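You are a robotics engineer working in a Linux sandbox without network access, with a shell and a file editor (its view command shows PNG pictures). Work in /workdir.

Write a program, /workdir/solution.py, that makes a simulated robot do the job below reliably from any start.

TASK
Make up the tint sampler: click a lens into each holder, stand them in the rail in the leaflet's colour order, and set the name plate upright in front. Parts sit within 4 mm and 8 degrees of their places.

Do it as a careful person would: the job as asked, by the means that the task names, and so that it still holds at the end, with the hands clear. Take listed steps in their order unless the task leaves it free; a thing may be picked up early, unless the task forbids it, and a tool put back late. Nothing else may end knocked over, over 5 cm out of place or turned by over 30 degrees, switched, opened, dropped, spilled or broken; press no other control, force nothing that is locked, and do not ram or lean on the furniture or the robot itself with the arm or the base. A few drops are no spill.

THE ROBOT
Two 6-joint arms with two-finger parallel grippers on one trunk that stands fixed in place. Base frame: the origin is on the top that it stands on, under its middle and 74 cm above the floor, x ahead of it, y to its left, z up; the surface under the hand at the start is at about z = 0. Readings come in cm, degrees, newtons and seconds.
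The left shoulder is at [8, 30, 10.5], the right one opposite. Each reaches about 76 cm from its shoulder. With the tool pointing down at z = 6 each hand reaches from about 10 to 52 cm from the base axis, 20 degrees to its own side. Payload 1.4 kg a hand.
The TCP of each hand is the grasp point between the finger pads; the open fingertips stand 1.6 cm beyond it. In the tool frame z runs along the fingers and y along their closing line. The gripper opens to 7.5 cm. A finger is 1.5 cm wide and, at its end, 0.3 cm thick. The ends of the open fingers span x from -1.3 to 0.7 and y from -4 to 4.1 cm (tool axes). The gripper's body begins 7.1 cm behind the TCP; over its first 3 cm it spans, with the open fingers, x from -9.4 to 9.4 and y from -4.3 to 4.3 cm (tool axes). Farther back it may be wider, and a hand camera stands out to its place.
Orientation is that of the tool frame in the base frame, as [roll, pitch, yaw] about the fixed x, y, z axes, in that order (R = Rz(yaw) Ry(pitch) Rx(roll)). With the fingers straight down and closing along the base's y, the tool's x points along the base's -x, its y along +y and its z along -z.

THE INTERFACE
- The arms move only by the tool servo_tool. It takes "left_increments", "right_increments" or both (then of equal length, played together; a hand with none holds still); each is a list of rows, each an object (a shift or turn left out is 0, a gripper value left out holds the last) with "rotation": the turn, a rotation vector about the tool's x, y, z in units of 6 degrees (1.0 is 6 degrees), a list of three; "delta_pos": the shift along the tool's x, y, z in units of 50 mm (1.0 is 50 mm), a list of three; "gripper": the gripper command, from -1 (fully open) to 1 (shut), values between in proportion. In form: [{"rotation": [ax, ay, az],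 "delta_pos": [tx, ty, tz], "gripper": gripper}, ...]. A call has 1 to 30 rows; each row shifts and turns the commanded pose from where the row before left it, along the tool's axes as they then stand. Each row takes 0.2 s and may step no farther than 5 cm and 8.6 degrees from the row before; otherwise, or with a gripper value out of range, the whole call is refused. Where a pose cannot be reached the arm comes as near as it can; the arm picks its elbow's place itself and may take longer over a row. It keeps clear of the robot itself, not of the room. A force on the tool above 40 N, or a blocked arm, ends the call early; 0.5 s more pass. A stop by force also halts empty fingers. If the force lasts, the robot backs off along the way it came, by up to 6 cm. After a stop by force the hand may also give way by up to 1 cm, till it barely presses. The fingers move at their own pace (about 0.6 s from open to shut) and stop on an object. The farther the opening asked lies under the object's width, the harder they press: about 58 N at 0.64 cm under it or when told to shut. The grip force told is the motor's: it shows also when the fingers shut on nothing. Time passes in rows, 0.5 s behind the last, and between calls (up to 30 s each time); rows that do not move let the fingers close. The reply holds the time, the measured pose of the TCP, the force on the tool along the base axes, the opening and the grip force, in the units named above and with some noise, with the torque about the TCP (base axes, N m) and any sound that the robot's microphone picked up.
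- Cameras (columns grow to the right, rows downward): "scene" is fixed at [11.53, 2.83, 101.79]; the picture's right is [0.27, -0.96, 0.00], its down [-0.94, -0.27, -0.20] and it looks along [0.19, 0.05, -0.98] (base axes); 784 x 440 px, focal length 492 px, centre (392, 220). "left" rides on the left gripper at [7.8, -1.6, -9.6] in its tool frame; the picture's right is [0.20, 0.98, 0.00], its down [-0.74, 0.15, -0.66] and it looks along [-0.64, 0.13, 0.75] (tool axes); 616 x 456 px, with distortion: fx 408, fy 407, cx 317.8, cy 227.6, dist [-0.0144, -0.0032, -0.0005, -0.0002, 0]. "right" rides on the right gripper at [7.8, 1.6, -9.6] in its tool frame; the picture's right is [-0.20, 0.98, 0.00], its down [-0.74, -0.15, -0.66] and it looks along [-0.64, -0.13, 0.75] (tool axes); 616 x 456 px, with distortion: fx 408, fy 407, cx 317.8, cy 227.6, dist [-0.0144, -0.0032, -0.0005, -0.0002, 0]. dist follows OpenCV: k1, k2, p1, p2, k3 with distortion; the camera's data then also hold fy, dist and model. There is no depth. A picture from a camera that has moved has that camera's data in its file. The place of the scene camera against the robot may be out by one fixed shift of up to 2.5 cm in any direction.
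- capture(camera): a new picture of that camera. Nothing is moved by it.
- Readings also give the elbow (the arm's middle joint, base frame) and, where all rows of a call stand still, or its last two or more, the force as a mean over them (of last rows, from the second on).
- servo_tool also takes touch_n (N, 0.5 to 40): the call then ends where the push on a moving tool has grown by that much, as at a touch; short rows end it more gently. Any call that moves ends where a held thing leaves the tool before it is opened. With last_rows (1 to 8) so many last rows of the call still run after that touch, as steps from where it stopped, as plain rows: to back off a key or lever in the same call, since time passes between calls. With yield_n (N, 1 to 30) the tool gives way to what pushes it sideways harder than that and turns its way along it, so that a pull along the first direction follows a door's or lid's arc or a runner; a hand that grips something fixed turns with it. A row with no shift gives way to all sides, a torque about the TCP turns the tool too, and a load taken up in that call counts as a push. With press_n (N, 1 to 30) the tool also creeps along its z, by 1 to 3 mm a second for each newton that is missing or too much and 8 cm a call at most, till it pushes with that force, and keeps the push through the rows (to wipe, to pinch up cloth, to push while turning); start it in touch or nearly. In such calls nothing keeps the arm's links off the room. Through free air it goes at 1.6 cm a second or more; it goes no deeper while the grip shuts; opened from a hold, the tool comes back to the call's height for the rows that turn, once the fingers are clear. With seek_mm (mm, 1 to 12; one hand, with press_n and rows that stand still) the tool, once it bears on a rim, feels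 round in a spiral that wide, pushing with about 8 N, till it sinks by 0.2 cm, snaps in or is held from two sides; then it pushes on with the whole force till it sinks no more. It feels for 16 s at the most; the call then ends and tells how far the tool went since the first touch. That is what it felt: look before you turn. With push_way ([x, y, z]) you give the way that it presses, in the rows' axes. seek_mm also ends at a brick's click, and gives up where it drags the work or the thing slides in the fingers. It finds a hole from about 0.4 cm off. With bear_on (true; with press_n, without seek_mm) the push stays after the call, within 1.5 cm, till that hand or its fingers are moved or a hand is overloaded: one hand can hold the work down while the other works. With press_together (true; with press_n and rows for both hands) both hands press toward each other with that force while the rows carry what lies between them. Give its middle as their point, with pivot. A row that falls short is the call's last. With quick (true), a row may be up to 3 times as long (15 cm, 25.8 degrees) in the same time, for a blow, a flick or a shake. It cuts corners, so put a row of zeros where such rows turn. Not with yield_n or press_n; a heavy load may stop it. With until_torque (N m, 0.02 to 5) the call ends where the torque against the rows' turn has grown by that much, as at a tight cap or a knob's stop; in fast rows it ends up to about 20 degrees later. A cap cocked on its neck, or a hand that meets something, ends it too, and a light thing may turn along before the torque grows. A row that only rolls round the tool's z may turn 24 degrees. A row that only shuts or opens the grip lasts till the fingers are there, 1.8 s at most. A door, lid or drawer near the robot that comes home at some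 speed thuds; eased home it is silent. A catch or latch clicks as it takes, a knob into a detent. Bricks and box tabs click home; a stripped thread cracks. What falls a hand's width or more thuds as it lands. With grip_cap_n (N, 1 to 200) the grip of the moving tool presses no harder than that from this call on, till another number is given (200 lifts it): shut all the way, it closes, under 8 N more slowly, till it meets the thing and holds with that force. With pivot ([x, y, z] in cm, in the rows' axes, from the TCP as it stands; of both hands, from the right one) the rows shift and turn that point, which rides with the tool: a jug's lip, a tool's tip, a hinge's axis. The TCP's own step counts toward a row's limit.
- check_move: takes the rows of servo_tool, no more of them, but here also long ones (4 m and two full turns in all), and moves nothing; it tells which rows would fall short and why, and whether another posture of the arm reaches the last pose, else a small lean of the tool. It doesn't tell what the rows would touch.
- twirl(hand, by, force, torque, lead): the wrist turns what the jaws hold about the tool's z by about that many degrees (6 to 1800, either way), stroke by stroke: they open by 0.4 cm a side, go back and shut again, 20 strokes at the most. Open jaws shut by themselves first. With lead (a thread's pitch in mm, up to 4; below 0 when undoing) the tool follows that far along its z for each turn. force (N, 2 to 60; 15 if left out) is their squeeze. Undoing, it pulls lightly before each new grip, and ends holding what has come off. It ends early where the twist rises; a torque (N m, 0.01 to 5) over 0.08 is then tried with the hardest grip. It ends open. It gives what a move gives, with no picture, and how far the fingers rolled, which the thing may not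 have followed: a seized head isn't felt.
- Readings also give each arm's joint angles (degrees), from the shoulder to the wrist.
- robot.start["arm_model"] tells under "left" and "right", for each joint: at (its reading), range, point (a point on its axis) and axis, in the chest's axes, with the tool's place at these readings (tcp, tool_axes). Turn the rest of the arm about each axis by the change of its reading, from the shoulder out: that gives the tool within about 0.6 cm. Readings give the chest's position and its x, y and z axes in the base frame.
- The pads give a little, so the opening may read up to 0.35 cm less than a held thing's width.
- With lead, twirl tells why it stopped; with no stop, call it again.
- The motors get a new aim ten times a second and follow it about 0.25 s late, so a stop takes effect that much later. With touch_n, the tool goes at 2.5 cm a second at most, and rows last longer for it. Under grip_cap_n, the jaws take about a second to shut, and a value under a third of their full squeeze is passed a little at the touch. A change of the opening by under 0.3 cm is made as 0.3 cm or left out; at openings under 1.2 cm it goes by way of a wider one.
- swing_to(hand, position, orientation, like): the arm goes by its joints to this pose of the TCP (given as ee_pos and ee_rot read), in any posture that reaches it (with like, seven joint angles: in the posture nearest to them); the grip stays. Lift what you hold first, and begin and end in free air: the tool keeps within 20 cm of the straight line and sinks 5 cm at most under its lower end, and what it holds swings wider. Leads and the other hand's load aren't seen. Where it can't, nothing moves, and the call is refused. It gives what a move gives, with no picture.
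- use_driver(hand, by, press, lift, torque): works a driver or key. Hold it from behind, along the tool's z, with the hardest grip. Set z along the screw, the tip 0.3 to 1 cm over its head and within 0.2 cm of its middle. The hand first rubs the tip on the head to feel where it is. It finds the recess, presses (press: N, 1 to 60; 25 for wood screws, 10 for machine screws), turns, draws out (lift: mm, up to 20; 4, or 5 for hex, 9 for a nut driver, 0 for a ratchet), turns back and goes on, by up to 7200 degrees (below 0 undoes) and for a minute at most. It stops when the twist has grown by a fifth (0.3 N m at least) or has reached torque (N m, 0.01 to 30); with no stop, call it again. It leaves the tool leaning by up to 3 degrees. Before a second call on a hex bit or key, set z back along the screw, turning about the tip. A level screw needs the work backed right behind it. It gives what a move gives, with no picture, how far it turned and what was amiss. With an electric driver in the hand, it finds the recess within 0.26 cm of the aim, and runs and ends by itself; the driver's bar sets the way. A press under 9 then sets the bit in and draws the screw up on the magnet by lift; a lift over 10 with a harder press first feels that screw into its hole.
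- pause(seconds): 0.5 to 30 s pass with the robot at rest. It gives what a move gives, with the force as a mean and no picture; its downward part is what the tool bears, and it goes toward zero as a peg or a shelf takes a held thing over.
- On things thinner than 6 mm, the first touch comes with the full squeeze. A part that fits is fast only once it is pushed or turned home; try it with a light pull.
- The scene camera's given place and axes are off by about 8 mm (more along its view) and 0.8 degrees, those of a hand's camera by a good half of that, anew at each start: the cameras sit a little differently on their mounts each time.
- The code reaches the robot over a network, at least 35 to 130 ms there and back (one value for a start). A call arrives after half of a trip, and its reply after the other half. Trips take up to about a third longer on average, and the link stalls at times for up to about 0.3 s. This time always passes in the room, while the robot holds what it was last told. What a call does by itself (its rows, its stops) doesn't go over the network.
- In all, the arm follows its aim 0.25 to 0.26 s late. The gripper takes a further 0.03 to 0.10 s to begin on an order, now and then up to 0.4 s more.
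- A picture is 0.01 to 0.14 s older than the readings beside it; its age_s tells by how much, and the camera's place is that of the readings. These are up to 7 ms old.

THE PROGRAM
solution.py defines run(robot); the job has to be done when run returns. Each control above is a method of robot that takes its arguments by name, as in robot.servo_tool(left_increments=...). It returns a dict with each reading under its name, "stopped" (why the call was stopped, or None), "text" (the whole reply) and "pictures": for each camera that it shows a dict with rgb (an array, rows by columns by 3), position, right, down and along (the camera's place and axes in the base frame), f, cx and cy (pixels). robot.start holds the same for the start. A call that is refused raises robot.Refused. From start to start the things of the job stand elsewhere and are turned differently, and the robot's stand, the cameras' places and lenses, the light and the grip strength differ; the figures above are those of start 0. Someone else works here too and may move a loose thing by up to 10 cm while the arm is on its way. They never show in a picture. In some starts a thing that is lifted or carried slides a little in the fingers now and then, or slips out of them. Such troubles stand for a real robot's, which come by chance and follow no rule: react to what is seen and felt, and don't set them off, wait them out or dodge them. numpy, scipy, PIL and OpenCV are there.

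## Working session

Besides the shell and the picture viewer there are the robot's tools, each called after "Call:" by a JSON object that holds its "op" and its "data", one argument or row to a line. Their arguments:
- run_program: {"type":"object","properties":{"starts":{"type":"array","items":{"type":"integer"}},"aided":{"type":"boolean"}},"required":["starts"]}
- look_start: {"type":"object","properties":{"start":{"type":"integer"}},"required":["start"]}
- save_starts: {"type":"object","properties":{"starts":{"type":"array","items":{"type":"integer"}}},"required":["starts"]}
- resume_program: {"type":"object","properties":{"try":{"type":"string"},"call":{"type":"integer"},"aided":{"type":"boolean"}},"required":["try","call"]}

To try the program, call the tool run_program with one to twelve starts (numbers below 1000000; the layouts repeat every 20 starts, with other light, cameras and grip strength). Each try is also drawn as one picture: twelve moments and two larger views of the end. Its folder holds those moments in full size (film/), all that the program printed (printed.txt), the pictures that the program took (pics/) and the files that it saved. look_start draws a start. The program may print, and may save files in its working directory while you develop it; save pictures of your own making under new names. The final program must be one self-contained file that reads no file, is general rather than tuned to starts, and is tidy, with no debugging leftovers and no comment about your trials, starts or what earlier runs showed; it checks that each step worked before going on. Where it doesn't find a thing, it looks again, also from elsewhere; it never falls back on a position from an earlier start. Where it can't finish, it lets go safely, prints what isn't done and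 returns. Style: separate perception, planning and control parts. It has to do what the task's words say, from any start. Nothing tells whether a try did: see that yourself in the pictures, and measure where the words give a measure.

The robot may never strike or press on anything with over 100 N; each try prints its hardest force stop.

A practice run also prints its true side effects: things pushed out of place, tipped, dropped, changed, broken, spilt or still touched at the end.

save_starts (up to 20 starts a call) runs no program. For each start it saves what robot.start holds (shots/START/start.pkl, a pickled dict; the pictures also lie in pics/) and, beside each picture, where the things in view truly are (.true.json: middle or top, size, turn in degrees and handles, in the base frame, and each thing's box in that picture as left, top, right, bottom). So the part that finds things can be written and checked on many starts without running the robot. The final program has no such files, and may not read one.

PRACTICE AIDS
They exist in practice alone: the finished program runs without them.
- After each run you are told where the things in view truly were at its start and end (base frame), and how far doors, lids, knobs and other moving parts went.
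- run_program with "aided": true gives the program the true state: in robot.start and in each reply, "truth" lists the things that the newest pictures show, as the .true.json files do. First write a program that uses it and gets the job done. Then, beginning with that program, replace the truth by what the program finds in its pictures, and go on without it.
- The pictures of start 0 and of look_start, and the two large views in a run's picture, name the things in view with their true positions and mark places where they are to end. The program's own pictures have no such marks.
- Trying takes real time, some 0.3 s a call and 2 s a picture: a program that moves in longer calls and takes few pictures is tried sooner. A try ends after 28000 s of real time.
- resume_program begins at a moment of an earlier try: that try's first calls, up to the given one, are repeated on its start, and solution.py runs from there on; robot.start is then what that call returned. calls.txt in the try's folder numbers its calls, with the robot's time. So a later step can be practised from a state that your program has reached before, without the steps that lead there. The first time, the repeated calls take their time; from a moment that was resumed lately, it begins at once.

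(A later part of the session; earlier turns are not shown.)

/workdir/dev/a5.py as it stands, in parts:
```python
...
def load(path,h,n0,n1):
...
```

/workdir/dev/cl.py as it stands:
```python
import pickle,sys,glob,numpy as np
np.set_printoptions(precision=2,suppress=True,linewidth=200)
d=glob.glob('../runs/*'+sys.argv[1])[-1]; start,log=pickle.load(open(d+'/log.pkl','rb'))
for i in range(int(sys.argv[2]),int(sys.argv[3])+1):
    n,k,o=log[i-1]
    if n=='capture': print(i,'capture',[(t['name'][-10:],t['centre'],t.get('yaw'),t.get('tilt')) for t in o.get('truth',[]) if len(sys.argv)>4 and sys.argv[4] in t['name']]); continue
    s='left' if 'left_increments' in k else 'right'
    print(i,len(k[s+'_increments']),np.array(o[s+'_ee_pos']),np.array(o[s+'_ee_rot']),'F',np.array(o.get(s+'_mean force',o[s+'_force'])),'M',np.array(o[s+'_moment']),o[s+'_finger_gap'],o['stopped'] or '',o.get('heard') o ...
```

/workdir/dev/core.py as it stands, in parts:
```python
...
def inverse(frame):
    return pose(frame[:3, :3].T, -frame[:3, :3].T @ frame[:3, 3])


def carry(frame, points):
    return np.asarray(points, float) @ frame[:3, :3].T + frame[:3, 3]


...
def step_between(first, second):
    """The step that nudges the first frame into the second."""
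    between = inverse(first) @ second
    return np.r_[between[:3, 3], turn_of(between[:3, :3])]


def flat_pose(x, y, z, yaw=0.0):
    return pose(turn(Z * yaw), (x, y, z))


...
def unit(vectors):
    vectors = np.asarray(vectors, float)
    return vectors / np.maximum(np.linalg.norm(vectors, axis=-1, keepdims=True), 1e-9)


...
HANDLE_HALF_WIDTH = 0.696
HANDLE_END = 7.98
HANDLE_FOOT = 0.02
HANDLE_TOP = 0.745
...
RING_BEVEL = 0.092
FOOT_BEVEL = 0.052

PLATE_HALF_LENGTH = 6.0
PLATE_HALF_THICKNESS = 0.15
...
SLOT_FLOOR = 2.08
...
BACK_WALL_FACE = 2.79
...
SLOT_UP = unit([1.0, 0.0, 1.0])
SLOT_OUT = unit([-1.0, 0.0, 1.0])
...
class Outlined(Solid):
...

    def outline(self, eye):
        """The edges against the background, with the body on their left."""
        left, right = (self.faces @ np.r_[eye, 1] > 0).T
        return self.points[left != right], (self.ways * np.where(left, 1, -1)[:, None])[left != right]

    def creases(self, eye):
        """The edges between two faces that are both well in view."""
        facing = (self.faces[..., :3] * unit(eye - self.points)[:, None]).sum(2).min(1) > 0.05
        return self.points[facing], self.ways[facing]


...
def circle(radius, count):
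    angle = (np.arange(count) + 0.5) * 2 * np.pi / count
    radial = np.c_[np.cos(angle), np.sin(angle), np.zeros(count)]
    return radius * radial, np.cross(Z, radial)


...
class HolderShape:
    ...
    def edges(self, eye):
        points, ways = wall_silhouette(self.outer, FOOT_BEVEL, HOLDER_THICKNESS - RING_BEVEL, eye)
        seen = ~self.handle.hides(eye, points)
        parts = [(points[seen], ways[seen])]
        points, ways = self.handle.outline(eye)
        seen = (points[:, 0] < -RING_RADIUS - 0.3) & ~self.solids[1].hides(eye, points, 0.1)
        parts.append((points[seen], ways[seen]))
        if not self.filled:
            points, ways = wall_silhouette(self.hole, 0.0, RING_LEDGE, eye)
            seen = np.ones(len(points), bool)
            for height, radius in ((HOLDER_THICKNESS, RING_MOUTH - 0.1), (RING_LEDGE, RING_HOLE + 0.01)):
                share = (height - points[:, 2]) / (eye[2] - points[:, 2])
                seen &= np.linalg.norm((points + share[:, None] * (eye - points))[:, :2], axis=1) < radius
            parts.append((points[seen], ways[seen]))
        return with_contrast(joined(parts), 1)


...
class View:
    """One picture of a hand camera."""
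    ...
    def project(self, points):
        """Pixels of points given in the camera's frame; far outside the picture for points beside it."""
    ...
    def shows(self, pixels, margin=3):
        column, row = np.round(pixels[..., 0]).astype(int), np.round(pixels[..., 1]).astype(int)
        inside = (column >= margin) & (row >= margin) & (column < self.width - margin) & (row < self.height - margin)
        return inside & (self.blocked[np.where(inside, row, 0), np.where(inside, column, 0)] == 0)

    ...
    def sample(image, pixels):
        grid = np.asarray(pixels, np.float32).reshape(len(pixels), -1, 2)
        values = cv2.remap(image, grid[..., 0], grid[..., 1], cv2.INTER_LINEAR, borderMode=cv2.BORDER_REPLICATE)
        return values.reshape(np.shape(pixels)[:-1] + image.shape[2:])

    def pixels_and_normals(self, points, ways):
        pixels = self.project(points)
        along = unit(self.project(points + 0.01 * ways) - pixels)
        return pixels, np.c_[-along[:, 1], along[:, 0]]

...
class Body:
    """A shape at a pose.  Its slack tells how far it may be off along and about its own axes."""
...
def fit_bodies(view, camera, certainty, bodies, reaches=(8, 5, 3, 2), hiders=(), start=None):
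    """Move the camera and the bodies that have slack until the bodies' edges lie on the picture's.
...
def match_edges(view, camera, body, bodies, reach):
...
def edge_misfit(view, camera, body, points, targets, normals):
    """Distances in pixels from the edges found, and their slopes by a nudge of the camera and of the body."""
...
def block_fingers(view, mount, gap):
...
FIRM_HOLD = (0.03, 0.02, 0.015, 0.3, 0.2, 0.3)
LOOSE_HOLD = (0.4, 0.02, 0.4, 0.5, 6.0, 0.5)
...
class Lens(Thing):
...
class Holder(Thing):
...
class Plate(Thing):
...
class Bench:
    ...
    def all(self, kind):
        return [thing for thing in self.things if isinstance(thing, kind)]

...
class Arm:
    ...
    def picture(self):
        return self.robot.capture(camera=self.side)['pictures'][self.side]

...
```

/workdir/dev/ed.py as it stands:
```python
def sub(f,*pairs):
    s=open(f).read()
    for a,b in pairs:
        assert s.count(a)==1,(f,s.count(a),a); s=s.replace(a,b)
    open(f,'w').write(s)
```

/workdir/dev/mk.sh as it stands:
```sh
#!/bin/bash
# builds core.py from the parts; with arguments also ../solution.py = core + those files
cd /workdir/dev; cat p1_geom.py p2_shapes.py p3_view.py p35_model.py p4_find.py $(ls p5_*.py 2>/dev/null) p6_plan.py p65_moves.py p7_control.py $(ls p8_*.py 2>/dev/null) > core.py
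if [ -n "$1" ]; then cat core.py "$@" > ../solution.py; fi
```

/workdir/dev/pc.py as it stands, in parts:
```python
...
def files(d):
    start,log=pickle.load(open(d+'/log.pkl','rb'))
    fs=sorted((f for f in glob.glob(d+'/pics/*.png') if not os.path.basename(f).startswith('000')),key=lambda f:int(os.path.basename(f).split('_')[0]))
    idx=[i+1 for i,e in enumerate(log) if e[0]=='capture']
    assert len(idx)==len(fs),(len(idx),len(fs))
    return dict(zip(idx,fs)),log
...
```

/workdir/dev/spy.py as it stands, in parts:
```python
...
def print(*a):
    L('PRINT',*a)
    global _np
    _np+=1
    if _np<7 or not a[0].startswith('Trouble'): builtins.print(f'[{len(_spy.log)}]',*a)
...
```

View /workdir/runs/016_start122/film.png

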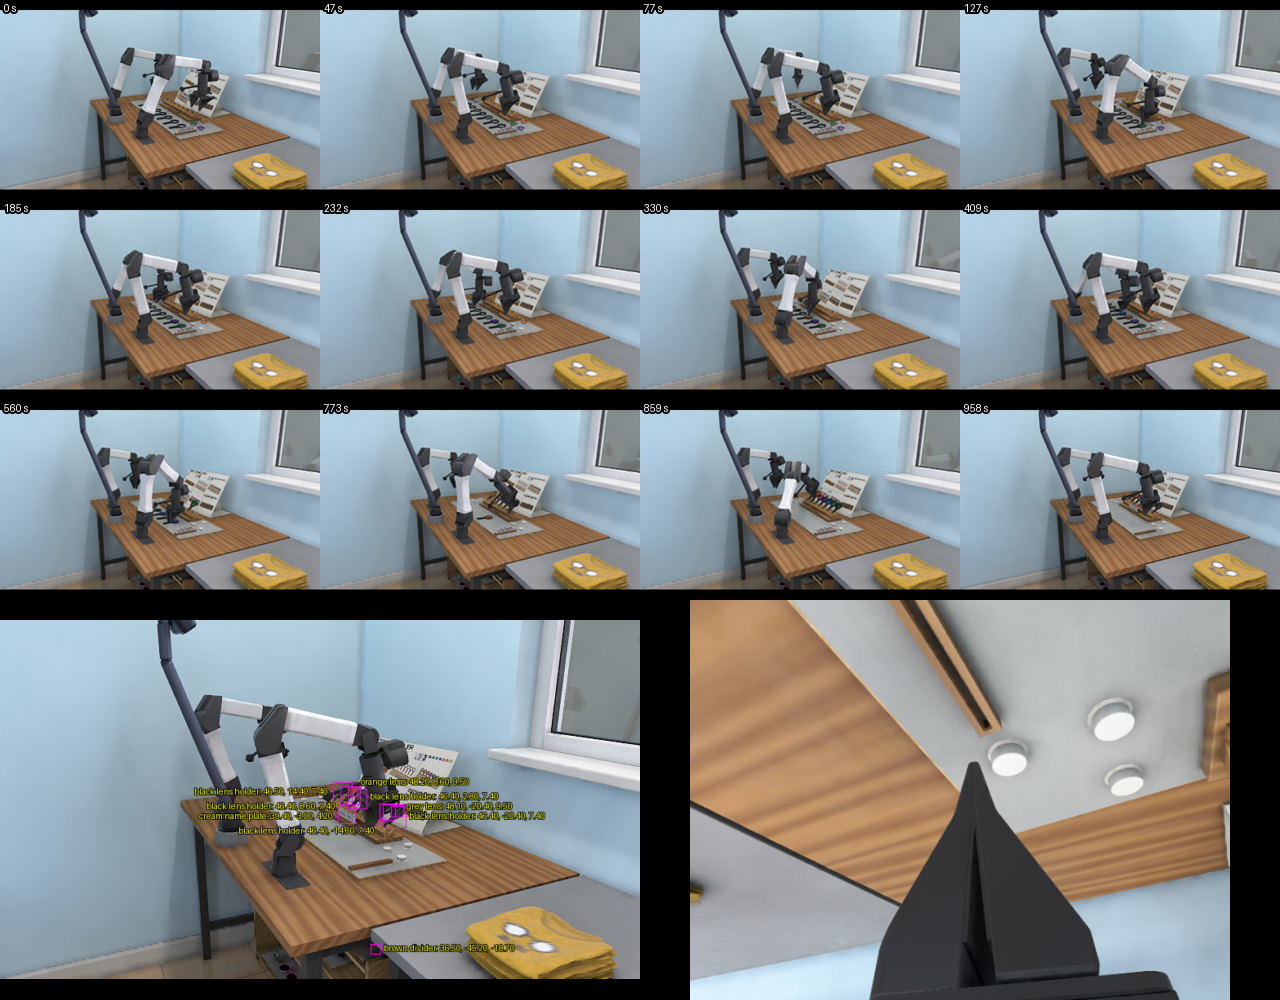

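```bash
cd /workdir/runs/016_start122; L=$(grep -n "PICK_UP holder" log.txt | head -1 | cut -d: -f1); sed -n "$L,\$p" log.txt | grep -v "     placed" | cut -c1-170 | sed -n '1,200p' | grep -v "settled\|confirmed" | cut -c1-165 | head -120
```

```text
[271] PICK_UP holder5@[-12.24 -25.14   0.9 ]/-2 move(right 0.3 pitch 0)
[271] PARK left
[274]   look right [ 0.11  0.01 -0.05 -0.01  0.19  0.09] stand [-0.13  0.  ] 0.06 1.0 15
[277]   look right [ 0.01 -0.01  0.01  0.03  0.04  0.03] stand [-0.13  0.  ] 0.06 1.0 5
[280] INSERT right [  5.02 -11.59   9.09]/0
[282]   look right [ 0.01  0.13 -0.02 -0.19 -0.3  -0.16] load [-0.   -0.01  0.   -0.   -0.06  0.06] 0.85 1.3 stand [-0.08 -0.06] 0.07 0.9 116
[286]   look right [-0.01 -0.09  0.03  0.15  0.06 -0.04] load [ 0.08 -0.   -0.05 -0.13 -1.22  0.31] 0.9 1.3 stand [-0.11  0.02] 0.02 0.83 60
[293]   look right [-0.01 -0.02  0.    0.04 -0.01  0.  ] load [ 0.    0.   -0.   -0.02  0.03  0.04] 0.94 1.3 stand [-0.13  0.05] 0.02 0.85 60
[296]  press 7 force [ 4.1  -1.33  4.73] off [-0.16 -0.02 -0.3 ] snap
[296]  short 0.26
[298]  let go holder5@[  4.85 -11.57   8.79]/1 [-0.33 -0.02 -0.1  -0.41 -0.63  0.53]
[300]   slot search holder5@[  5.23 -11.55   9.03]/0 False [ 0.09  0.02 -0.16 -0.   -0.1   0.27] 0.87 46
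[300]   look right [ 0.01  0.02  0.   -0.02 -0.05 -0.01] stand [-0.1   0.03] 0.06 0.92 130
[300] PICK_UP holder0@[-12.29  25.19   0.9 ]/3 move(left 0.4 pitch 0)
[300] PARK right
[303]   look left [ 0.06  0.04  0.01 -0.11  0.13 -0.01] stand [-0.1   0.03] 0.06 0.82 40
[305]   look left [ 0.02  0.01 -0.01 -0.    0.02 -0.02] stand [-0.1   0.03] 0.06 0.82 17
[308] INSERT left [ 5.02 17.43  9.09]/0
[310]   look left [ 0.09 -0.11  0.06  0.11 -0.14  0.26] load [ 0.01  0.01  0.    0.02 -0.05 -0.02] 0.82 1.3 stand [-0.01  0.12] 0.01 0.82 96
[319]   look left [-0.04  0.08  0.02 -0.15 -0.03  0.01] load [ 0.    0.    0.    0.02 -0.02 -0.07] 0.86 1.3 stand [-0.01  0.12] 0.01 0.89 35
[332]   look left [-0.01  0.03  0.01 -0.06 -0.01 -0.02] load [-0.   -0.   -0.    0.03 -0.01 -0.05] 0.9 1.3 stand [-0.01  0.12] 0.01 0.89 37
[334] PRINT Trouble: the holder does not go into its slot.
[334] RECOVER
[337] PICK_UP holder0@[-12.25  25.23   0.9 ]/3 move(left 0.0 pitch -)
[337] INSERT left [ 5.13 17.52  9.09]/0
[339]   look left [ 0.03  0.06  0.04 -0.13  0.05 -0.  ] load [ 0.   -0.   -0.    0.03 -0.03  0.01] 0.84 1.3 stand [-0.01  0.08] -0.02 0.89 88
[347]   look left [-0.    0.02  0.   -0.04 -0.01  0.05] load [ 0.   -0.   -0.    0.03 -0.01 -0.05] 0.96 1.3 stand [-0.01  0.08] -0.02 0.86 37
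[350]  press 7 force [2.28 0.85 6.35] off [-0.37 -0.08 -0.13] snap
[350]  short 0.24
[352]  let go holder0@[ 4.77 17.4   8.96]/-1 [-0.35 -0.08  0.17  0.02 -0.15 -0.36]
[354]   slot search holder0@[ 5.25 17.5   9.06]/-0 False [ 0.06  0.03 -0.09  0.    0.1  -0.23] 0.98 54
[354]   look left [ 0.03  0.03  0.04 -0.07  0.03 -0.  ] stand [-0.01  0.07] -0.03 0.9 92
[354] PICK_UP holder3@[-12.23 -16.83   0.9 ]/4 move(right 0.4 pitch 0)
[354] PARK left
[357]   look right [ 0.1  -0.03 -0.    0.03  0.21  0.21] stand [-0.1   0.07] -0.07 0.86 74
[361]   look right [ 0.01 -0.03 -0.01  0.06 -0.    0.06] stand [-0.1   0.07] -0.07 0.95 20
[364] INSERT right [5.13 0.07 9.09]/-0
[366]   look right [ 0.05  0.15 -0.07 -0.21 -0.02 -0.15] load [ 0.11 -0.01 -0.13  0.05 -1.43  0.58] 0.98 1.3 stand [-0.06  0.  ] -0.12 0.95 165
[381]   look right [-0.03 -0.08  0.04  0.12  0.01  0.04] load [ 0.   -0.   -0.    0.01  0.01 -0.02] 0.94 1.3 stand [-0.06  0.  ] -0.12 0.88 57
[387]   look right [-0.   -0.03  0.02  0.05  0.02  0.  ] load [-0.   -0.   -0.    0.01  0.   -0.01] 0.94 1.3 stand [-0.08  0.06] -0.11 0.88 60
[400]   look right [ 0.    0.01  0.   -0.02  0.01  0.01] load [-0.   -0.   -0.    0.    0.   -0.01] 0.9 1.3 stand [-0.08  0.06] -0.11 0.89 54
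[405]   look right [ 0.01  0.    0.   -0.    0.03 -0.04] load [-0.   -0.    0.    0.01  0.   -0.01] 0.92 1.3 stand [-0.07  0.04] -0.16 0.89 61
[408]  press 7 force [ 3.49 -2.28  5.09] off [-0.31 -0.   -0.3 ] snap
[408]  short 0.11
[410]  let go holder3@[4.85 0.03 8.78]/1 [-0.37  0.   -0.06 -0.4  -0.49  0.89]
[412]   slot search holder3@[ 5.27 -0.01  9.04]/0 False [ 0.13 -0.05 -0.19  0.01 -0.47  0.36] 0.93 46
[412]   look right [ 0.02 -0.05  0.04  0.09  0.1   0.02] stand [-0.1   0.05] -0.13 0.96 199
[412] PICK_UP holder2@[-12.3   16.97   0.9 ]/-3 move(left 0.4 pitch 0)
[412] PARK right
[415]   look left [-0.01  0.02  0.01 -0.01  0.02 -0.05] stand [-0.13  0.01] -0.09 0.97 103
[420]   look left [ 0.05  0.02 -0.02 -0.01  0.07 -0.03] stand [-0.13  0.01] -0.09 1.0 47
[423] INSERT left [5.06 5.84 9.09]/-0
[425]   look left [ 0.13 -0.16 -0.07  0.28  0.09  0.2 ] load [-0.    0.   -0.    0.05 -0.01 -0.21] 0.88 1.3 stand [-0.05  0.07] -0.04 0.9 132
[434]   look left [-0.07  0.08  0.04 -0.13 -0.06 -0.05] load [ 0.   -0.   -0.    0.05 -0.02 -0.05] 0.96 1.3 stand [-0.05  0.07] -0.04 0.9 49
[437]   look left [ 0.01 -0.    0.01  0.01  0.02  0.01] load [ 0.   -0.   -0.    0.03 -0.01 -0.  ] 0.96 1.3 stand [-0.05  0.07] -0.04 0.89 54
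[439] PRINT Trouble: the holder does not go into its slot.
[439] RECOVER
[442] PICK_UP holder2@[-12.3   16.89   0.9 ]/-3 move(left 0.0 pitch -)
[442] INSERT left [5.09 5.87 9.09]/-0
[444]   look left [0.03 0.01 0.02 0.   0.04 0.04] load [-0.    0.   -0.    0.01 -0.04  0.07] 0.86 1.3 stand [-0.06  0.06] -0.01 0.91 124
[459]   look left [-0.02  0.04  0.   -0.07 -0.01 -0.01] load [ 0.    0.   -0.    0.03 -0.01 -0.03] 0.96 1.3 stand [-0.06  0.06] -0.01 0.91 54
[463]   look left [-0.02 -0.   -0.    0.01 -0.02 -0.01] load [ 0.   -0.   -0.    0.02  0.   -0.01] 0.94 1.3 stand [-0.06  0.06] -0.01 0.93 54
[466]  press 7 force [2.97 1.45 5.47] off [-0.35 -0.11 -0.13] snap
[466]  short 0.21
[468]  let go holder2@[4.74 5.75 8.96]/-1 [-0.34 -0.11  0.15  0.24 -0.44 -0.84]
[470]   slot search holder2@[5.44 5.87 9.03]/-0 False [ 0.2   0.02 -0.28 -0.   -0.69 -0.26] 0.93 46
[470]   look left [ 0.04  0.01  0.01 -0.01  0.06  0.04] stand [-0.04  0.05] -0.0 0.92 127
[470] PICK_UP holder4@[-12.25  -0.01   0.9 ]/0 move(right 0.4 pitch 0)
[470] PARK left
[473]   look right [ 0.03 -0.02 -0.   -0.01  0.16  0.07] stand [-0.14  0.04] 0.01 0.99 138
[479]   look right [ 0.04  0.01  0.01  0.    0.08 -0.  ] stand [-0.16  0.03] 0.01 0.97 78
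[482] INSERT right [ 5.1  -5.75  9.09]/-0
[484]   look right [-0.05 -0.02 -0.02  0.05 -0.09  0.01] load [ 0.11 -0.01 -0.1  -0.   -1.49  0.6 ] 0.96 1.3 stand [-0.13  0.02] 0.03 0.96 115
[490]   look right [ 0.03 -0.03  0.02  0.05  0.04  0.01] load [ 0.   -0.    0.    0.02  0.01 -0.02] 0.96 1.3 stand [-0.13  0.02] 0.03 0.85 46
[493]  press 7 force [ 2.79 -1.97  5.82] off [-0.26 -0.05 -0.35] snap
[493]  short 0.14
[495]  let go holder4@[ 4.87 -5.8   8.74]/1 [-0.35 -0.02 -0.14 -0.18 -0.15  0.55]
[497]   slot search holder4@[ 5.2  -5.83  9.03]/0 False [ 0.09 -0.05 -0.17 -0.   -0.11  0.09] 0.89 47
[497]   look right [ 0.02 -0.    0.02 -0.01  0.04  0.01] stand [-0.12  0.02] -0.0 0.95 110
[497] PICK_UP holder6@[-12.23   8.38   0.9 ]/2 move(right 0.4 pitch 0)
[499]   look right [-0.01 -0.04  0.05  0.09  0.12  0.04] stand [-0.15  0.02] 0.02 0.97 132
[503]   look right [ 0.01 -0.01  0.02  0.04  0.03  0.01] stand [-0.15  0.02] 0.02 0.98 54
[506] INSERT right [  5.02 -17.38   9.09]/-0
[508]   look right [-0.03 -0.03 -0.01  0.07 -0.09 -0.07] load [ 0.15 -0.   -0.09 -0.06 -1.63  0.71] 0.98 1.3 stand [-0.1   0.02] 0.08 0.96 70
[523]   look right [ 0.01  0.02 -0.01 -0.05  0.03  0.01] load [ 0.    0.    0.    0.03  0.01 -0.05] 0.96 1.3 stand [-0.1   0.02] 0.08 0.86 37
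[526]  press 7 force [ 2.98 -1.55  5.93] off [-0.26 -0.07 -0.35] snap
[526]  short 0.19
[528]  let go holder6@[  4.82 -17.45   8.74]/1 [-0.42 -0.08 -0.08 -0.27 -0.06  0.33]
[530]   slot search holder6@[  5.11 -17.45   9.05]/-0 False [ 0.05 -0.07 -0.1   0.    0.19 -0.11] 0.98 54
[530]   look right [-0.02 -0.01  0.    0.01 -0.03  0.03] stand [-0.14  0.02] 0.03 0.9 71
[530] PICK_UP holder1@[-12.23  -8.36   0.9 ]/-3 move(right 0.4 pitch 0)
[532]   look right [ 0.01 -0.   -0.01 -0.    0.03  0.05] stand [-0.2   0.02] -0.0 0.93 76
[535]   look right [ 0.05 -0.01  0.    0.03  0.12  0.01] stand [-0.2   0.02] -0.0 1.0 26
[538] INSERT right [ 5.   11.62  9.09]/0
[540]   slot search holder2@[5.07 5.76 9.03]/-0 False [ 0.02 -0.03 -0.1  -0.    0.8  -0.08] 0.89 61
[540]   look right [ 0.06  0.12 -0.08 -0.21  0.01 -0.14] load [ 0.11 -0.02 -0.08  0.06 -1.58  0.48] 0.98 1.3 stand [-0.16 -0.  ] -0.08 0.94 142
[548]   look right [-0.02 -0.08  0.08  0.14  0.01 -0.04] load [-0.   -0.    0.    0.01  0.01  0.01] 0.96 1.3 stand [-0.16 -0.  ] -0.08 0.89 53
[561]   look right [-0.02 -0.02  0.    0.01 -0.02  0.01] load [ 0.    0.   -0.    0.    0.03  0.02] 0.94 1.3 stand [-0.16 -0.  ] -0.08 0.95 55
[574]   look right [ 0.02  0.01 -0.   -0.01  0.03 -0.03] load [-0.    0.   -0.    0.    0.    0.01] 0.94 1.3 stand [-0.16 -0.  ] -0.08 0.87 46
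[577]  press 7 force [ 2.75 -3.57  4.71] off [-0.27  0.11 -0.36] snap
[577]  short 0.07
[579]  let go holder1@[ 4.78 11.69  8.72]/1 [-0.41  0.11 -0.11 -0.3  -0.41  0.71]
[581]   slot search holder1@[ 5.14 11.59  9.06]/0 False [ 0.11 -0.01 -0.15 -0.   -0.07  0.12] 0.98 43
[581]   look right [ 0.03 -0.04  0.06  0.1   0.06 -0.1 ] stand [-0.2  0. ] -0.09 0.95 146
[581] PICK_UP name plateNone@[-15.11 -34.51   0.9 ]/0 move(right 0.5 pitch 10)
[584]   look right [ 0.03  0.08  0.05 -0.12  0.06 -0.02] stand [-0.2  0. ] -0.09 0.79 38
[587]   look right [-0.04  0.02  0.   -0.02 -0.13  0.01] stand [-0.2  0. ] -0.09 0.87 23
[590] INSERT right [-4.2   0.01  2.5 ]/90
[592]   look right [-0.19  0.08  0.01  0.03  0.13 -0.16] load [ 0.02 -0.01  0.    0.13  0.05  0.1 ] 0.92 0.2 stand [-0.16 -0.04] -0.17 0.98 210
[606]   look right [ 0.08 -0.1  -0.01  0.1   0.05  0.14] load [-0.   -0.   -0.   -0.04 -0.03  0.06] 0.97 0.2 stand [-0.19  0.02] -0.16 0.94 192
[619]   look right [-0.01 -0.    0.   -0.03 -0.02  0.02] load [-0.   -0.   -0.   -0.06 -0.02  0.04] 0.92 0.2 stand [-0.16  0.01] -0.2 0.85 191
[622]  press 7 force [0.6  1.53 8.76] off [-0.15 -0.08 -0.18] snap
[622]  short 0.07
[624]  let go name plateNone@[-4.3  -0.06  2.32]/90 [-0.08  0.15 -0.18  0.16  0.09  0.03]
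[626]   slot search name plateNone@[-4.18  0.01  2.48]/90 False [-0.01  0.01 -0.02 -0.21  0.12  0.01] 1.0 67
[626]   look right [ 0.01 -0.03 -0.06  0.09  0.01  0.01] stand [-0.17  0.01] -0.19 0.82 264
[626] INSPECT
[628]   look right [ 0.02  0.02 -0.01 -0.03  0.04 -0.07] stand [-0.12  0.01] -0.12 0.98 154
[630]   look right [ 0.01 -0.04  0.01  0.07  0.03  0.03] stand [-0.13  0.02] -0.1 0.91 215
[630] PARK right
```

```bash
cd /workdir/dev; export OMP_NUM_THREADS=1 OPENBLAS_NUM_THREADS=1; cat > t1.py <<'E'
"""belief minus truth of held things, relative to the stand"""
from core import *
import pickle,sys,glob
np.set_printoptions(precision=2,suppress=True,linewidth=200)
def true_stand(tr,last):
    for t in tr:
        if 'stand' in t['name']: return flat_pose(t['centre'][0],t['centre'][1],0,t['yaw']+90)
    return last
for name in sys.argv[1:]:
    d=glob.glob('../runs/*'+name)[-1]; start,log=pickle.load(open(d+'/log.pkl','rb')); R=pickle.load(open(d+'/looks.pkl','rb'))
    st=true_stand(start['truth'],None); print('==',name); rows={}
    for r in R:
        tr=log[r['call']-1][2].get('truth',[]); st=true_stand(tr,st)
        if r['held']!='holder' or not r['ok']: continue
        H=inverse(r['stand'])@r['tool']@r['load']
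        if H[2,0]<0.5: continue
        out=[]
        for key,p in (('holder',(-2.67,0,0.4)),(' lens',(0,0,0.7))):
            b=carry(H,p); c=[carry(inverse(st),t['centre']) for t in tr if t['name'].endswith(key)]
            c=min(c,key=lambda c:np.linalg.norm(c-b)) if c else b+9
            out.append((b-c)@np.c_[SLOT_UP,Y,SLOT_OUT])
        foot=carry(H,(-HANDLE_END,0,0))@np.c_[SLOT_UP,Y,SLOT_OUT]-(SLOT_FLOOR,0,BACK_WALL_FACE)
        kind='hover' if foot[0]<2 else 'entry'
        if np.abs(out).max()<1: rows.setdefault((r['side'],kind),[]).append(np.r_[out[0],out[1]])
        if '-v' in sys.argv[0:1] or len(sys.argv)==2: print(r['call'],r['side'],kind,'foot',foot,'err centre',out[0],'lens',out[1])
    for k,v in sorted(rows.items()): print(k,len(v),'mean',np.mean(v,0),'sd',np.std(v,0))
E
python3 t1.py 016_start122 016_start123 016_start125; python3 cl.py 016_start122 331 336;  python3 cl.py 016_start122 437 440; python3 cl.py 016_start125 336 339; python3 cl.py 016_start125 625 628;  python3 cl.py 016_start125 765 770
```

```text
== 016_start122
('left', 'entry') 7 mean [-0.01 -0.06  0.08 -0.01 -0.06  0.09] sd [0.03 0.04 0.02 0.03 0.04 0.02]
('left', 'hover') 4 mean [-0.01  0.01  0.05 -0.02 -0.    0.05] sd [0.03 0.04 0.04 0.03 0.04 0.04]
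('right', 'entry') 11 mean [ 0.1  -0.01 -0.09  0.07  0.01 -0.01] sd [0.04 0.04 0.03 0.04 0.02 0.04]
('right', 'hover') 5 mean [ 0.09 -0.03 -0.12  0.07 -0.01 -0.06] sd [0.06 0.02 0.05 0.06 0.02 0.03]
== 016_start123
('left', 'entry') 4 mean [ 0.2   0.07 -0.34  0.21  0.04 -0.24] sd [0.02 0.02 0.03 0.03 0.06 0.03]
('left', 'hover') 4 mean [ 0.18  0.07 -0.34  0.19 -0.02 -0.24] sd [0.03 0.02 0.05 0.02 0.03 0.04]
('right', 'entry') 9 mean [ 0.12 -0.03 -0.19  0.12 -0.03 -0.11] sd [0.04 0.03 0.04 0.03 0.04 0.06]
('right', 'hover') 4 mean [ 0.17 -0.04 -0.27  0.15 -0.   -0.16] sd [0.06 0.09 0.07 0.06 0.05 0.07]
== 016_start125
('left', 'entry') 2 mean [-0.03  0.1  -0.15 -0.05  0.05 -0.01] sd [0.03 0.02 0.01 0.04 0.03 0.  ]
('left', 'hover') 1 mean [ 0.03  0.1  -0.14 -0.    0.06 -0.01] sd [0. 0. 0. 0. 0. 0.]
('right', 'entry') 24 mean [ 0.   -0.03 -0.21 -0.02 -0.   -0.09] sd [0.08 0.06 0.04 0.08 0.06 0.04]
('right', 'hover') 15 mean [ 0.   -0.03 -0.19 -0.02 -0.02 -0.08] sd [0.09 0.03 0.03 0.09 0.04 0.04]
331 2 [47.38 14.76  9.76] [173.4  44.6 174.9] F [-0.1 -0.2  0.1] M [ 0.   -0.01  0.02] 1.3  
332 capture []
333 9 [47.06 14.64  9.34] [173.9  47.  175.9] F [ 3.04 -0.24  1.91] M [ 0.03  0.02 -0.07] 1.3  
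334 7 [47.34 14.86  9.73] [173.3  44.5 175.2] F [-2.8   1.2  -1.13] M [ 0.   -0.04  0.03] 1.3  
335 2 [47.34 14.86  9.73] [173.2  44.5 175. ] F [-2.2   0.34 -0.71] M [ 0.02 -0.02  0.02] 1.3  
336 9 [45.39 14.71 11.5 ] [173.3  44.4 174.9] F [ 2.34 -1.17  0.33] M [-0.05  0.01 -0.04] 1.3  
437 capture []
438 9 [46.93  3.12  9.78] [173.9  47.8 175.6] F [ 2.38 -1.3   2.87] M [0.04 0.08 0.01] 1.3  
439 6 [47.33  3.26 10.21] [173.6  45.9 174.8] F [-2.69  2.53 -1.04] M [0.   0.   0.02] 1.3  
440 2 [47.33  3.26 10.22] [173.6  45.9 174.8] F [-3.07  2.29 -1.02] M [-0.02 -0.07  0.05] 1.3  
336 capture []
337 9 [40.37 -0.86  9.28] [176.6  45.9 173.5] F [2.72 2.66 0.35] M [-0.04  0.07  0.01] 1.29  
338 11 [41.65 -1.02 11.27] [176.   46.2 173.1] F [-2.35 -2.88 -1.34] M [ 0.07 -0.04 -0.05] 1.29  
339 2 [41.66 -1.02 11.27] [176.   46.2 173.1] F [-2.15 -2.65 -1.36] M [ 0.02 -0.02 -0.02] 1.29  
625 capture []
626 9 [ 40.11 -18.49   8.89] [-179.7   24.4  176.7] F [3.27 0.1  0.77] M [-0.07  0.02  0.07] 1.29  
627 11 [ 41.2  -18.73  10.71] [180.   24.2 176.4] F [-2.98 -0.75 -1.65] M [ 0.05 -0.01 -0.03] 1.29  
628 2 [ 41.21 -18.73  10.72] [180.   24.2 176.4] F [-2.41 -0.72 -0.91] M [ 0.   -0.03 -0.03] 1.29  
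765 2 [ 41.58 -30.2   10.62] [-179.5   23.9  176.8] F [-0.2 -1.  -0.3] M [-0.04  0.01  0.03] 1.29  
766 2 [ 41.59 -30.25  10.64] [-179.3   23.9  176.7] F [ 0.3 -0.8 -0.2] M [-0.03 -0.02  0.  ] 1.29  
767 capture []
768 9 [ 41.18 -30.28   9.63] [-179.5   25.5  176.9] F [ 3.74 -0.9   1.16] M [-0.04  0.03 -0.06] 1.29  
769 7 [ 41.52 -30.34  10.59] [-179.4   23.7  176. ] F [-2.84 -0.24 -1.68] M [ 0.04 -0.02  0.04] 1.29  
770 2 [ 41.53 -30.34  10.6 ] [-179.4   23.7  176. ] F [-3.15 -0.08 -1.19] M [-0.06 -0.02  0.02] 1.29  
```

```bash
cd /workdir/dev; export OMP_NUM_THREADS=1 OPENBLAS_NUM_THREADS=1; cat dbg.py; cat > t2.py <<'E'
"""residuals of the held thing's edges at the frame that it had before the look"""
from core import *
import pc,pickle,sys,glob,mont
np.set_printoptions(precision=2,suppress=True,linewidth=200)
ims=[]
for a in sys.argv[1:]:
    name,c=a.split(':'); c=int(c); d=glob.glob('../runs/*'+name)[-1]; F,log=pc.files(d); r={r['call']:r for r in pickle.load(open(d+'/looks.pkl','rb'))}[c]
    v=View(pc.picture(F,log,c)); block_fingers(v,r['mount'],r['gap'])
    b=Body({'holder':Holder.filled,'lens':Lens.bare,'name plate':Plate.bare}[r['held']],r['load0'])
    p,t,n=match_edges(v,r['mount'],b,[],6); m=edge_misfit(v,r['mount'],b,p,t,n)[0]
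    S=3; im=cv2.resize(v.rgb[:,:,::-1],None,fx=S,fy=S,interpolation=cv2.INTER_CUBIC); im=np.clip(255*(im/255.)**0.7,0,255).astype(np.uint8)
    px=v.project(carry(inverse(r['mount'])@b.frame,p))
    for q,tt in zip(px,t):
        q0=(q+.5)*S-.5; cv2.line(im,tuple(np.round(q0).astype(int)),tuple(np.round(q0+(tt-q)*S*5).astype(int)),(0,255,255),1); cv2.circle(im,tuple(np.round(q0).astype(int)),1,(0,0,255),-1)
    lo=np.maximum((px.min(0)-30)*S,0).astype(int); hi=((px.max(0)+30)*S).astype(int); im=im[lo[1]:hi[1],lo[0]:hi[0]][::-1,::-1]
    ims.append(cv2.resize(im,None,fx=900/im.shape[0],fy=900/im.shape[0],interpolation=cv2.INTER_AREA))
cv2.imwrite('m1.png',np.hstack(ims))
E
grep "load" ../runs/016_start123/log.txt | grep " 1\.[23]" | head -8 | cut -c1-150; python3 t2.py 016_start122:366 016_start122:310 016_start125:$(grep "load" ../runs/016_start125/log.txt | grep " 1\.29 " | head -1 | sed 's/\[\([0-9]*\)\].*/\1/') 016_start123:$(grep "load" ../runs/016_start123/log.txt | grep " 1\.[23][0-9]* stand" | head -1 | sed 's/\[\([0-9]*\)\].*/\1/')
```

```text
import cv2,numpy as np
def overlay(S,view,camera,bodies,hiders=(),scale=1.5,mask=True):
    im=view.rgb[:,:,::-1].copy()
    if mask: 
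        c,_=cv2.findContours(view.blocked,cv2.RETR_EXTERNAL,cv2.CHAIN_APPROX_NONE); cv2.drawContours(im,c,-1,(255,128,0),1)
    im=cv2.resize(im,None,fx=scale,fy=scale,interpolation=cv2.INTER_CUBIC)
    for b in bodies:
        pts,ways,con=S.visible_edges(view,camera,b,list(bodies)+list(hiders))
        if not len(pts): continue
        T=S.inverse(camera)@b.frame
        uv,n=view.pixels_and_normals(S.carry(T,pts),ways@T[:3,:3].T)
        d,w=view.find_edges(uv,n,con,2)
        for u,ok in zip(uv,(abs(d)<1)&(w>3)): cv2.circle(im,tuple(np.round(((u+0.5)*scale-0.5)*8).astype(int)),8,(0,255,0) if ok else (0,0,255),-1,cv2.LINE_8,3)
    return np.ascontiguousarray(im[::-1,::-1])
[420]   look left [-0.24 -0.08 -0.05  0.18 -0.49 -0.17] load [ 0.16  0.02 -0.23 -0.01 -2.8  -0.9 ] 0.86 1.29 stand [0.08 0.02] -0.03 0.89 89
[427]   look left [ 0.03 -0.03  0.01  0.06  0.04 -0.04] load [-0.    0.   -0.   -0.02  0.02 -0.03] 0.92 1.29 stand [0.08 0.02] -0.03 0.89 46
[436]   look left [-0.03 -0.02 -0.01  0.06 -0.06 -0.03] load [-0.    0.   -0.   -0.01  0.01  0.06] 0.9 1.29 stand [0.07 0.03] -0.02 0.84 93
[446]   look left [-0.03  0.01 -0.   -0.02 -0.05  0.  ] load [-0.02  0.   -0.   -0.02 -0.02 -0.01] 0.86 1.29 stand [0.07 0.03] -0.02 0.93 44
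[453]   look left [-0.04 -0.01 -0.01  0.04 -0.07 -0.04] load [ 0.01 -0.   -0.    0.01  0.04  0.04] 0.9 1.29 stand [0.06 0.02] 0.0 0.92 89
[456]   look left [ 0.01 -0.01  0.01  0.03  0.02 -0.01] load [ 0.    0.    0.   -0.02  0.02 -0.03] 0.88 1.29 stand [0.06 0.02] 0.0 0.87 46
[479]   look right [ 0.22 -0.   -0.05  0.08  0.1  -0.1 ] load [ 0.17 -0.01 -0.14  0.03 -2.19  0.69] 0.94 1.29 stand [ 0.03 -0.03] 0.1 0.81 192
[484]   look right [-0.03 -0.07  0.1   0.15 -0.02  0.06] load [-0.   -0.   -0.    0.01  0.02  0.02] 0.96 1.29 stand [-0.02  0.03] 0.13 0.83 66
```

View /workdir/dev/m1.png

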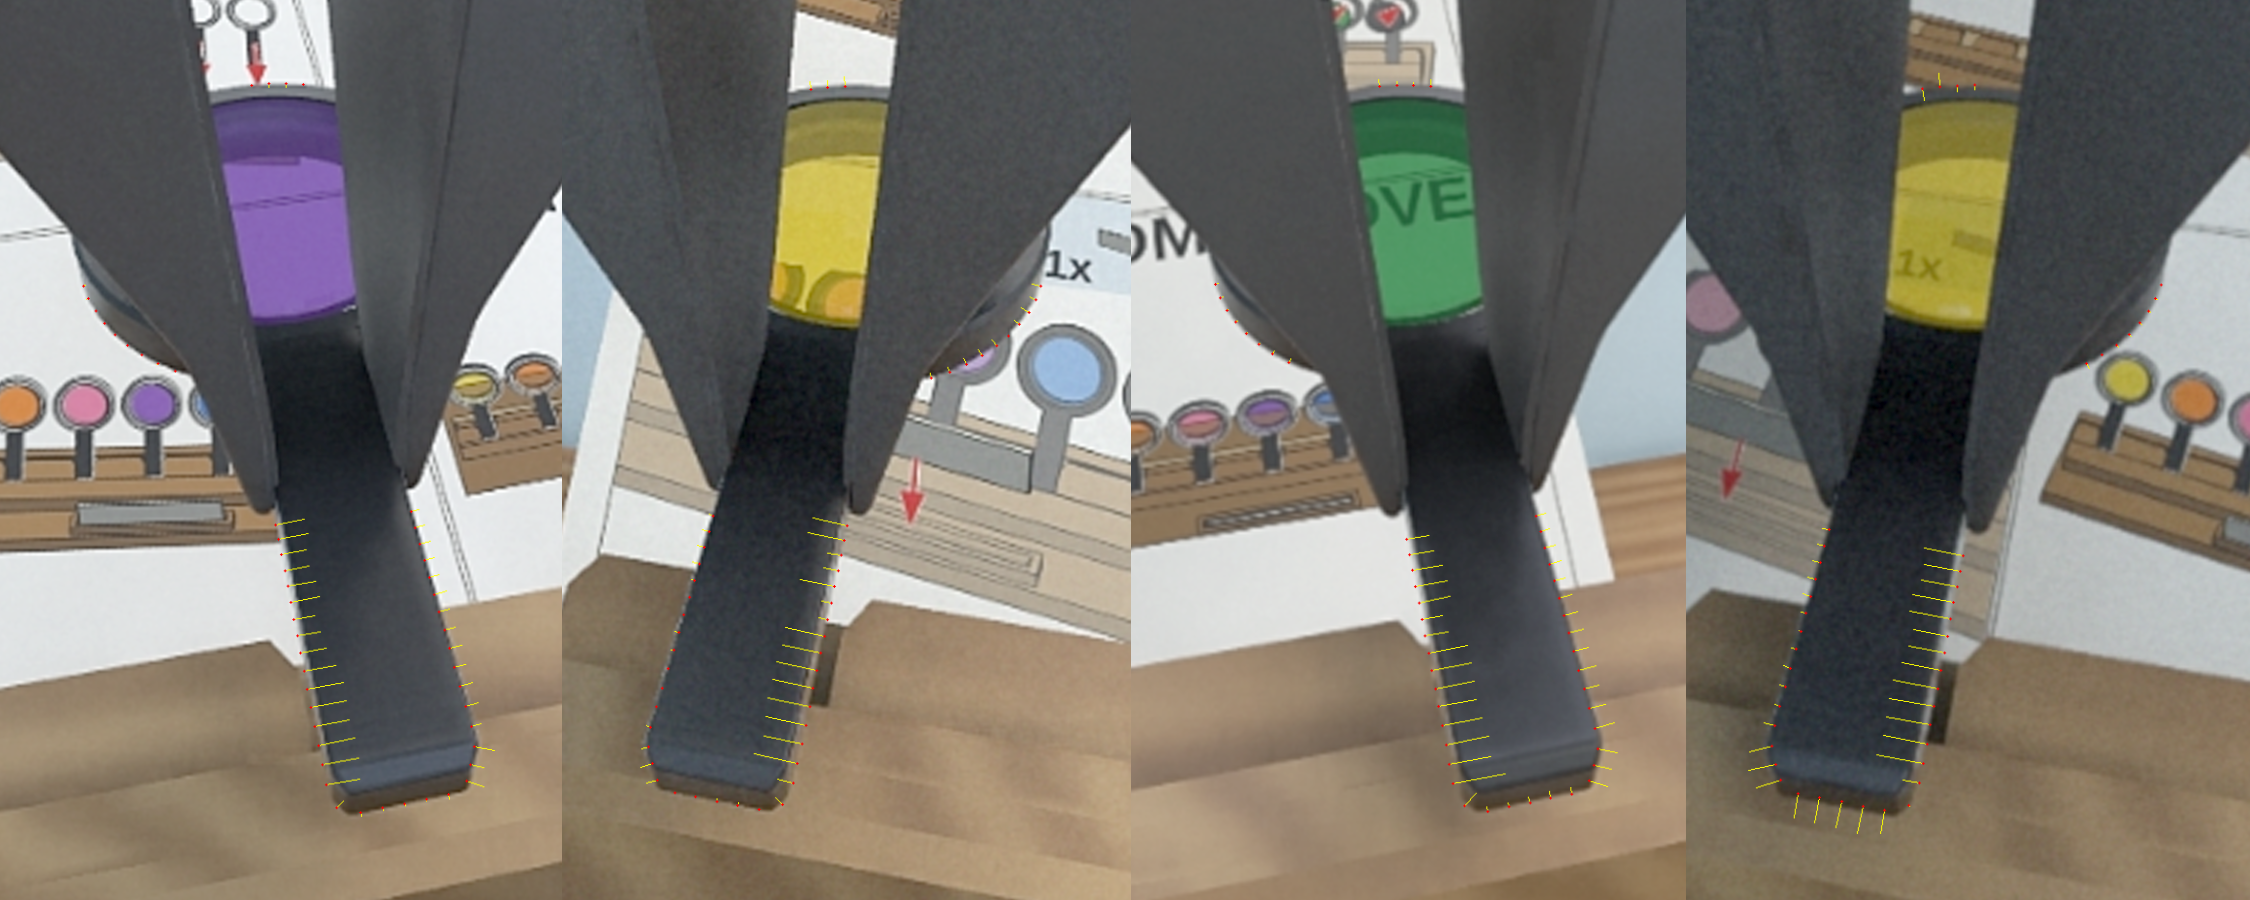

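```bash
cd /workdir/dev; export OMP_NUM_THREADS=1 OPENBLAS_NUM_THREADS=1; python3 - <<'E'
from ed import sub
sub('p2_shapes.py',
('''    def outline(self, eye):
        """The edges against the background, with the body on their left."""
        left, right = (self.faces @ np.r_[eye, 1] > 0).T
        return''','''    def facing(self, eye):
        """How squarely the eye sees the two faces beside each edge point, as a cosine."""
        return (self.faces[..., :3] * unit(eye - self.points)[:, None]).sum(2)

    def outline(self, eye, glancing=0.0):
        """The edges against the background, with the body on their left.

        A glossy face that is seen at a glancing angle mirrors the background, and counts as such.
        """
        left, right = (self.facing(eye) > glancing).T
        return'''),
('''        facing = (self.faces[..., :3] * unit(eye - self.points)[:, None]).sum(2).min(1) > 0.05
        return self.points[facing], self.ways[facing]
''','''        in_view = self.facing(eye).min(1) > 0.05
        return self.points[in_view], self.ways[in_view]
'''),
("self.handle.outline(eye)","self.handle.outline(eye, GLANCING)"),
("FOOT_BEVEL = 0.052\n","FOOT_BEVEL = 0.052\nGLANCING = 0.15\n"))
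E
./mk.sh; cat > t3.py <<'E'
"""holder edge residuals against the cosine of the side face"""
from core import *
import core,pc,pickle,sys,glob
np.set_printoptions(precision=2,suppress=True,linewidth=200)
H=Holder.filled.handle; rows=[]
for name in sys.argv[1:]:
    d=glob.glob('../runs/*'+name)[-1]; F,log=pc.files(d); R=pickle.load(open(d+'/looks.pkl','rb'))
    for r in R[:70]:
        if not r['ok']: continue
        v=View(pc.picture(F,log,r['call'])); block_fingers(v,r['mount'],r['gap']); cam=r['tool']@r['mount']
        for nm,f,lost,held,filled,sup,seen in r['things']:
            if nm!='holder' or lost or held or seen<30 or f[2,3]>1: continue
            T=inverse(cam)@f; eye=inverse(T)[:3,3]; s=np.sign(eye[1]); xs=np.linspace(-7.4,-4.6,8)
            top=np.c_[xs,np.full(8,s*HANDLE_HALF_WIDTH),np.full(8,HANDLE_TOP)]; bot=top*[1,1,0]+[0,0,HANDLE_FOOT]
            pt,pb=v.project(carry(T,top)),v.project(carry(T,bot))
            if not(v.shows(pt,8).all() and v.shows(pb,8).all()) or abs(eye[1])<0.75: continue
            _,n=v.pixels_and_normals(carry(T,top),np.tile(T[:3,0],(8,1))); w=((pb-pt)*n).sum(1); n=n*np.sign(w.mean()); w=np.abs(w)
            if w.mean()<3.0: continue
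            g=v.smooth.mean(2); a=v.sample(g,pt-3*n).mean(); m=v.sample(g,pt+n*w[:,None]/2).mean(); b=v.sample(g,pt+n*(w[:,None]+3)).mean()
            rows.append(((abs(eye[1])-HANDLE_HALF_WIDTH)/np.linalg.norm(eye-top[4]),(m-a)/(b-a),w.mean(),b-a))
rows=np.array(rows)
for lo,hi in zip(*(lambda e:(e[:-1],e[1:]))([0,.1,.13,.16,.2,.25,.3,.4,.6,1])):
    k=(rows[:,0]>=lo)&(rows[:,0]<hi)
    if k.any(): print(lo,hi,k.sum(),'share',np.percentile(rows[k,1],[10,50,90]),'px',rows[k,2].mean().round(1),rows[k,3].mean().round())
E
python3 t3.py 016_start122 016_start123 016_start125 016_start126
cat > t4.py <<'E'
"""firm and loose fits of held holders from the frame at pick-up"""
from core import *
import core,pc,pickle,sys,glob
np.set_printoptions(precision=2,suppress=True,linewidth=200)
for name in sys.argv[1:]:
    d=glob.glob('../runs/*'+name)[-1]; F,log=pc.files(d); R=pickle.load(open(d+'/looks.pkl','rb'))
    for q,r in zip(R,R[1:]):
        if r['held']!='holder' or q['held']=='holder': continue
        v=View(pc.picture(F,log,r['call'])); block_fingers(v,r['mount'],r['gap']); out=[]
        for g in (0.0,0.15):
            core.GLANCING=g
            b=Body(Holder.filled,r['load0'],FIRM_HOLD); fit_bodies(v,r['mount'],None,[b],(3,2))
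            l=Body(Holder.filled,r['load0'],LOOSE_HOLD); fit_bodies(v,r['mount'],None,[l],(8,5,3)); fit_bodies(v,r['mount'],None,[l],(2,))
            out+=[round(b.support,2),round(l.support,2),step_between(r['load0'],l.frame)[[0,2,4,5]],'|']
        print(name[-3:],r['call'],r['side'][0],*out)
E
python3 t4.py 016_start122 016_start123 016_start125
```

```text
0.16 0.2 1 share [-0.15 -0.15 -0.15] px 3.0 51.0
0.2 0.25 1 share [0.17 0.17 0.17] px 3.2 44.0
0.25 0.3 6 share [-0.76 -0.5  -0.34] px 5.1 25.0
0.3 0.4 25 share [-14.96  -0.58   5.4 ] px 6.3 16.0
0.4 0.6 41 share [-2.2  -0.24  7.23] px 8.5 24.0
0.6 1 84 share [-4.78 -0.74  5.66] px 9.8 34.0
122 282 r 0.85 0.98 [ 0.09 -0.09 -1.28  0.37] | 0.98 0.98 [-0.01  0.02 -0.06  0.01] |
122 310 l 0.82 0.78 [ 0.06 -0.05 -0.98 -0.23] | 1.0 1.0 [ 0.03 -0.01 -0.52 -0.1 ] |
122 366 r 0.75 0.98 [ 0.11 -0.13 -1.43  0.58] | 1.0 1.0 [ 0.01 -0.01 -0.16  0.24] |
122 425 l 0.88 0.86 [ 0.03 -0.04 -0.51 -0.41] | 0.98 0.98 [ 0.03 -0.03 -0.5  -0.4 ] |
122 484 r 0.82 0.96 [ 0.11 -0.1  -1.49  0.6 ] | 1.0 1.0 [ 0.01  0.02 -0.26  0.26] |
122 508 r 0.76 0.98 [ 0.15 -0.09 -1.63  0.71] | 0.94 0.98 [ 0.05  0.02 -0.38  0.38] |
122 540 r 0.76 0.98 [ 0.11 -0.08 -1.58  0.48] | 1.0 1.0 [ 0.    0.04 -0.26  0.12] |
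123 420 l 0.71 0.86 [ 0.16 -0.23 -2.8  -0.9 ] | 0.96 0.98 [-0.   -0.03 -0.73 -0.27] |
123 479 r 0.78 0.94 [ 0.17 -0.14 -2.19  0.69] | 0.96 0.94 [ 0.06 -0.01 -0.71  0.19] |
123 509 r 0.69 0.94 [ 0.17 -0.21 -2.36  0.88] | 0.96 0.98 [ 0.02 -0.04 -0.51  0.35] |
123 535 l 0.69 0.94 [ 0.16 -0.21 -2.58 -0.6 ] | 1.0 1.0 [ 0.01 -0.04 -0.74 -0.01] |
123 854 r 1.0 0.98 [ 0.07 -0.01 -0.39  0.73] | 0.75 0.98 [-0.06  0.13  1.15  0.24] |
125 293 r 0.77 0.98 [ 0.14 -0.15 -1.89  0.82] | 1.0 0.98 [ 0.02  0.   -0.15  0.31] |
125 322 r 0.71 0.96 [ 0.17 -0.18 -2.15  0.66] | 0.98 0.98 [ 0.04 -0.02 -0.39  0.15] |
125 366 l 0.67 0.94 [ 0.18 -0.19 -2.9  -0.75] | 0.94 0.96 [ 0.06 -0.04 -1.07 -0.2 ] |
125 393 r 0.65 0.98 [ 0.16 -0.11 -2.41  0.74] | 0.9 0.98 [ 0.01  0.07 -0.44  0.18] |
125 526 r 0.4 0.88 [ 0.11 -0.16 -2.01  0.64] | 0.87 0.87 [-0.03  0.04 -0.38  0.18] |
125 607 r 0.68 0.87 [ 0.04 -0.06 -2.7   0.56] | 0.86 0.86 [ 0.03  0.03 -0.24  0.11] |
125 754 r 0.46 0.82 [ 0.03 -0.06 -3.05  0.55] | 0.81 0.81 [ 0.02  0.02 -0.42  0.1 ] |
```

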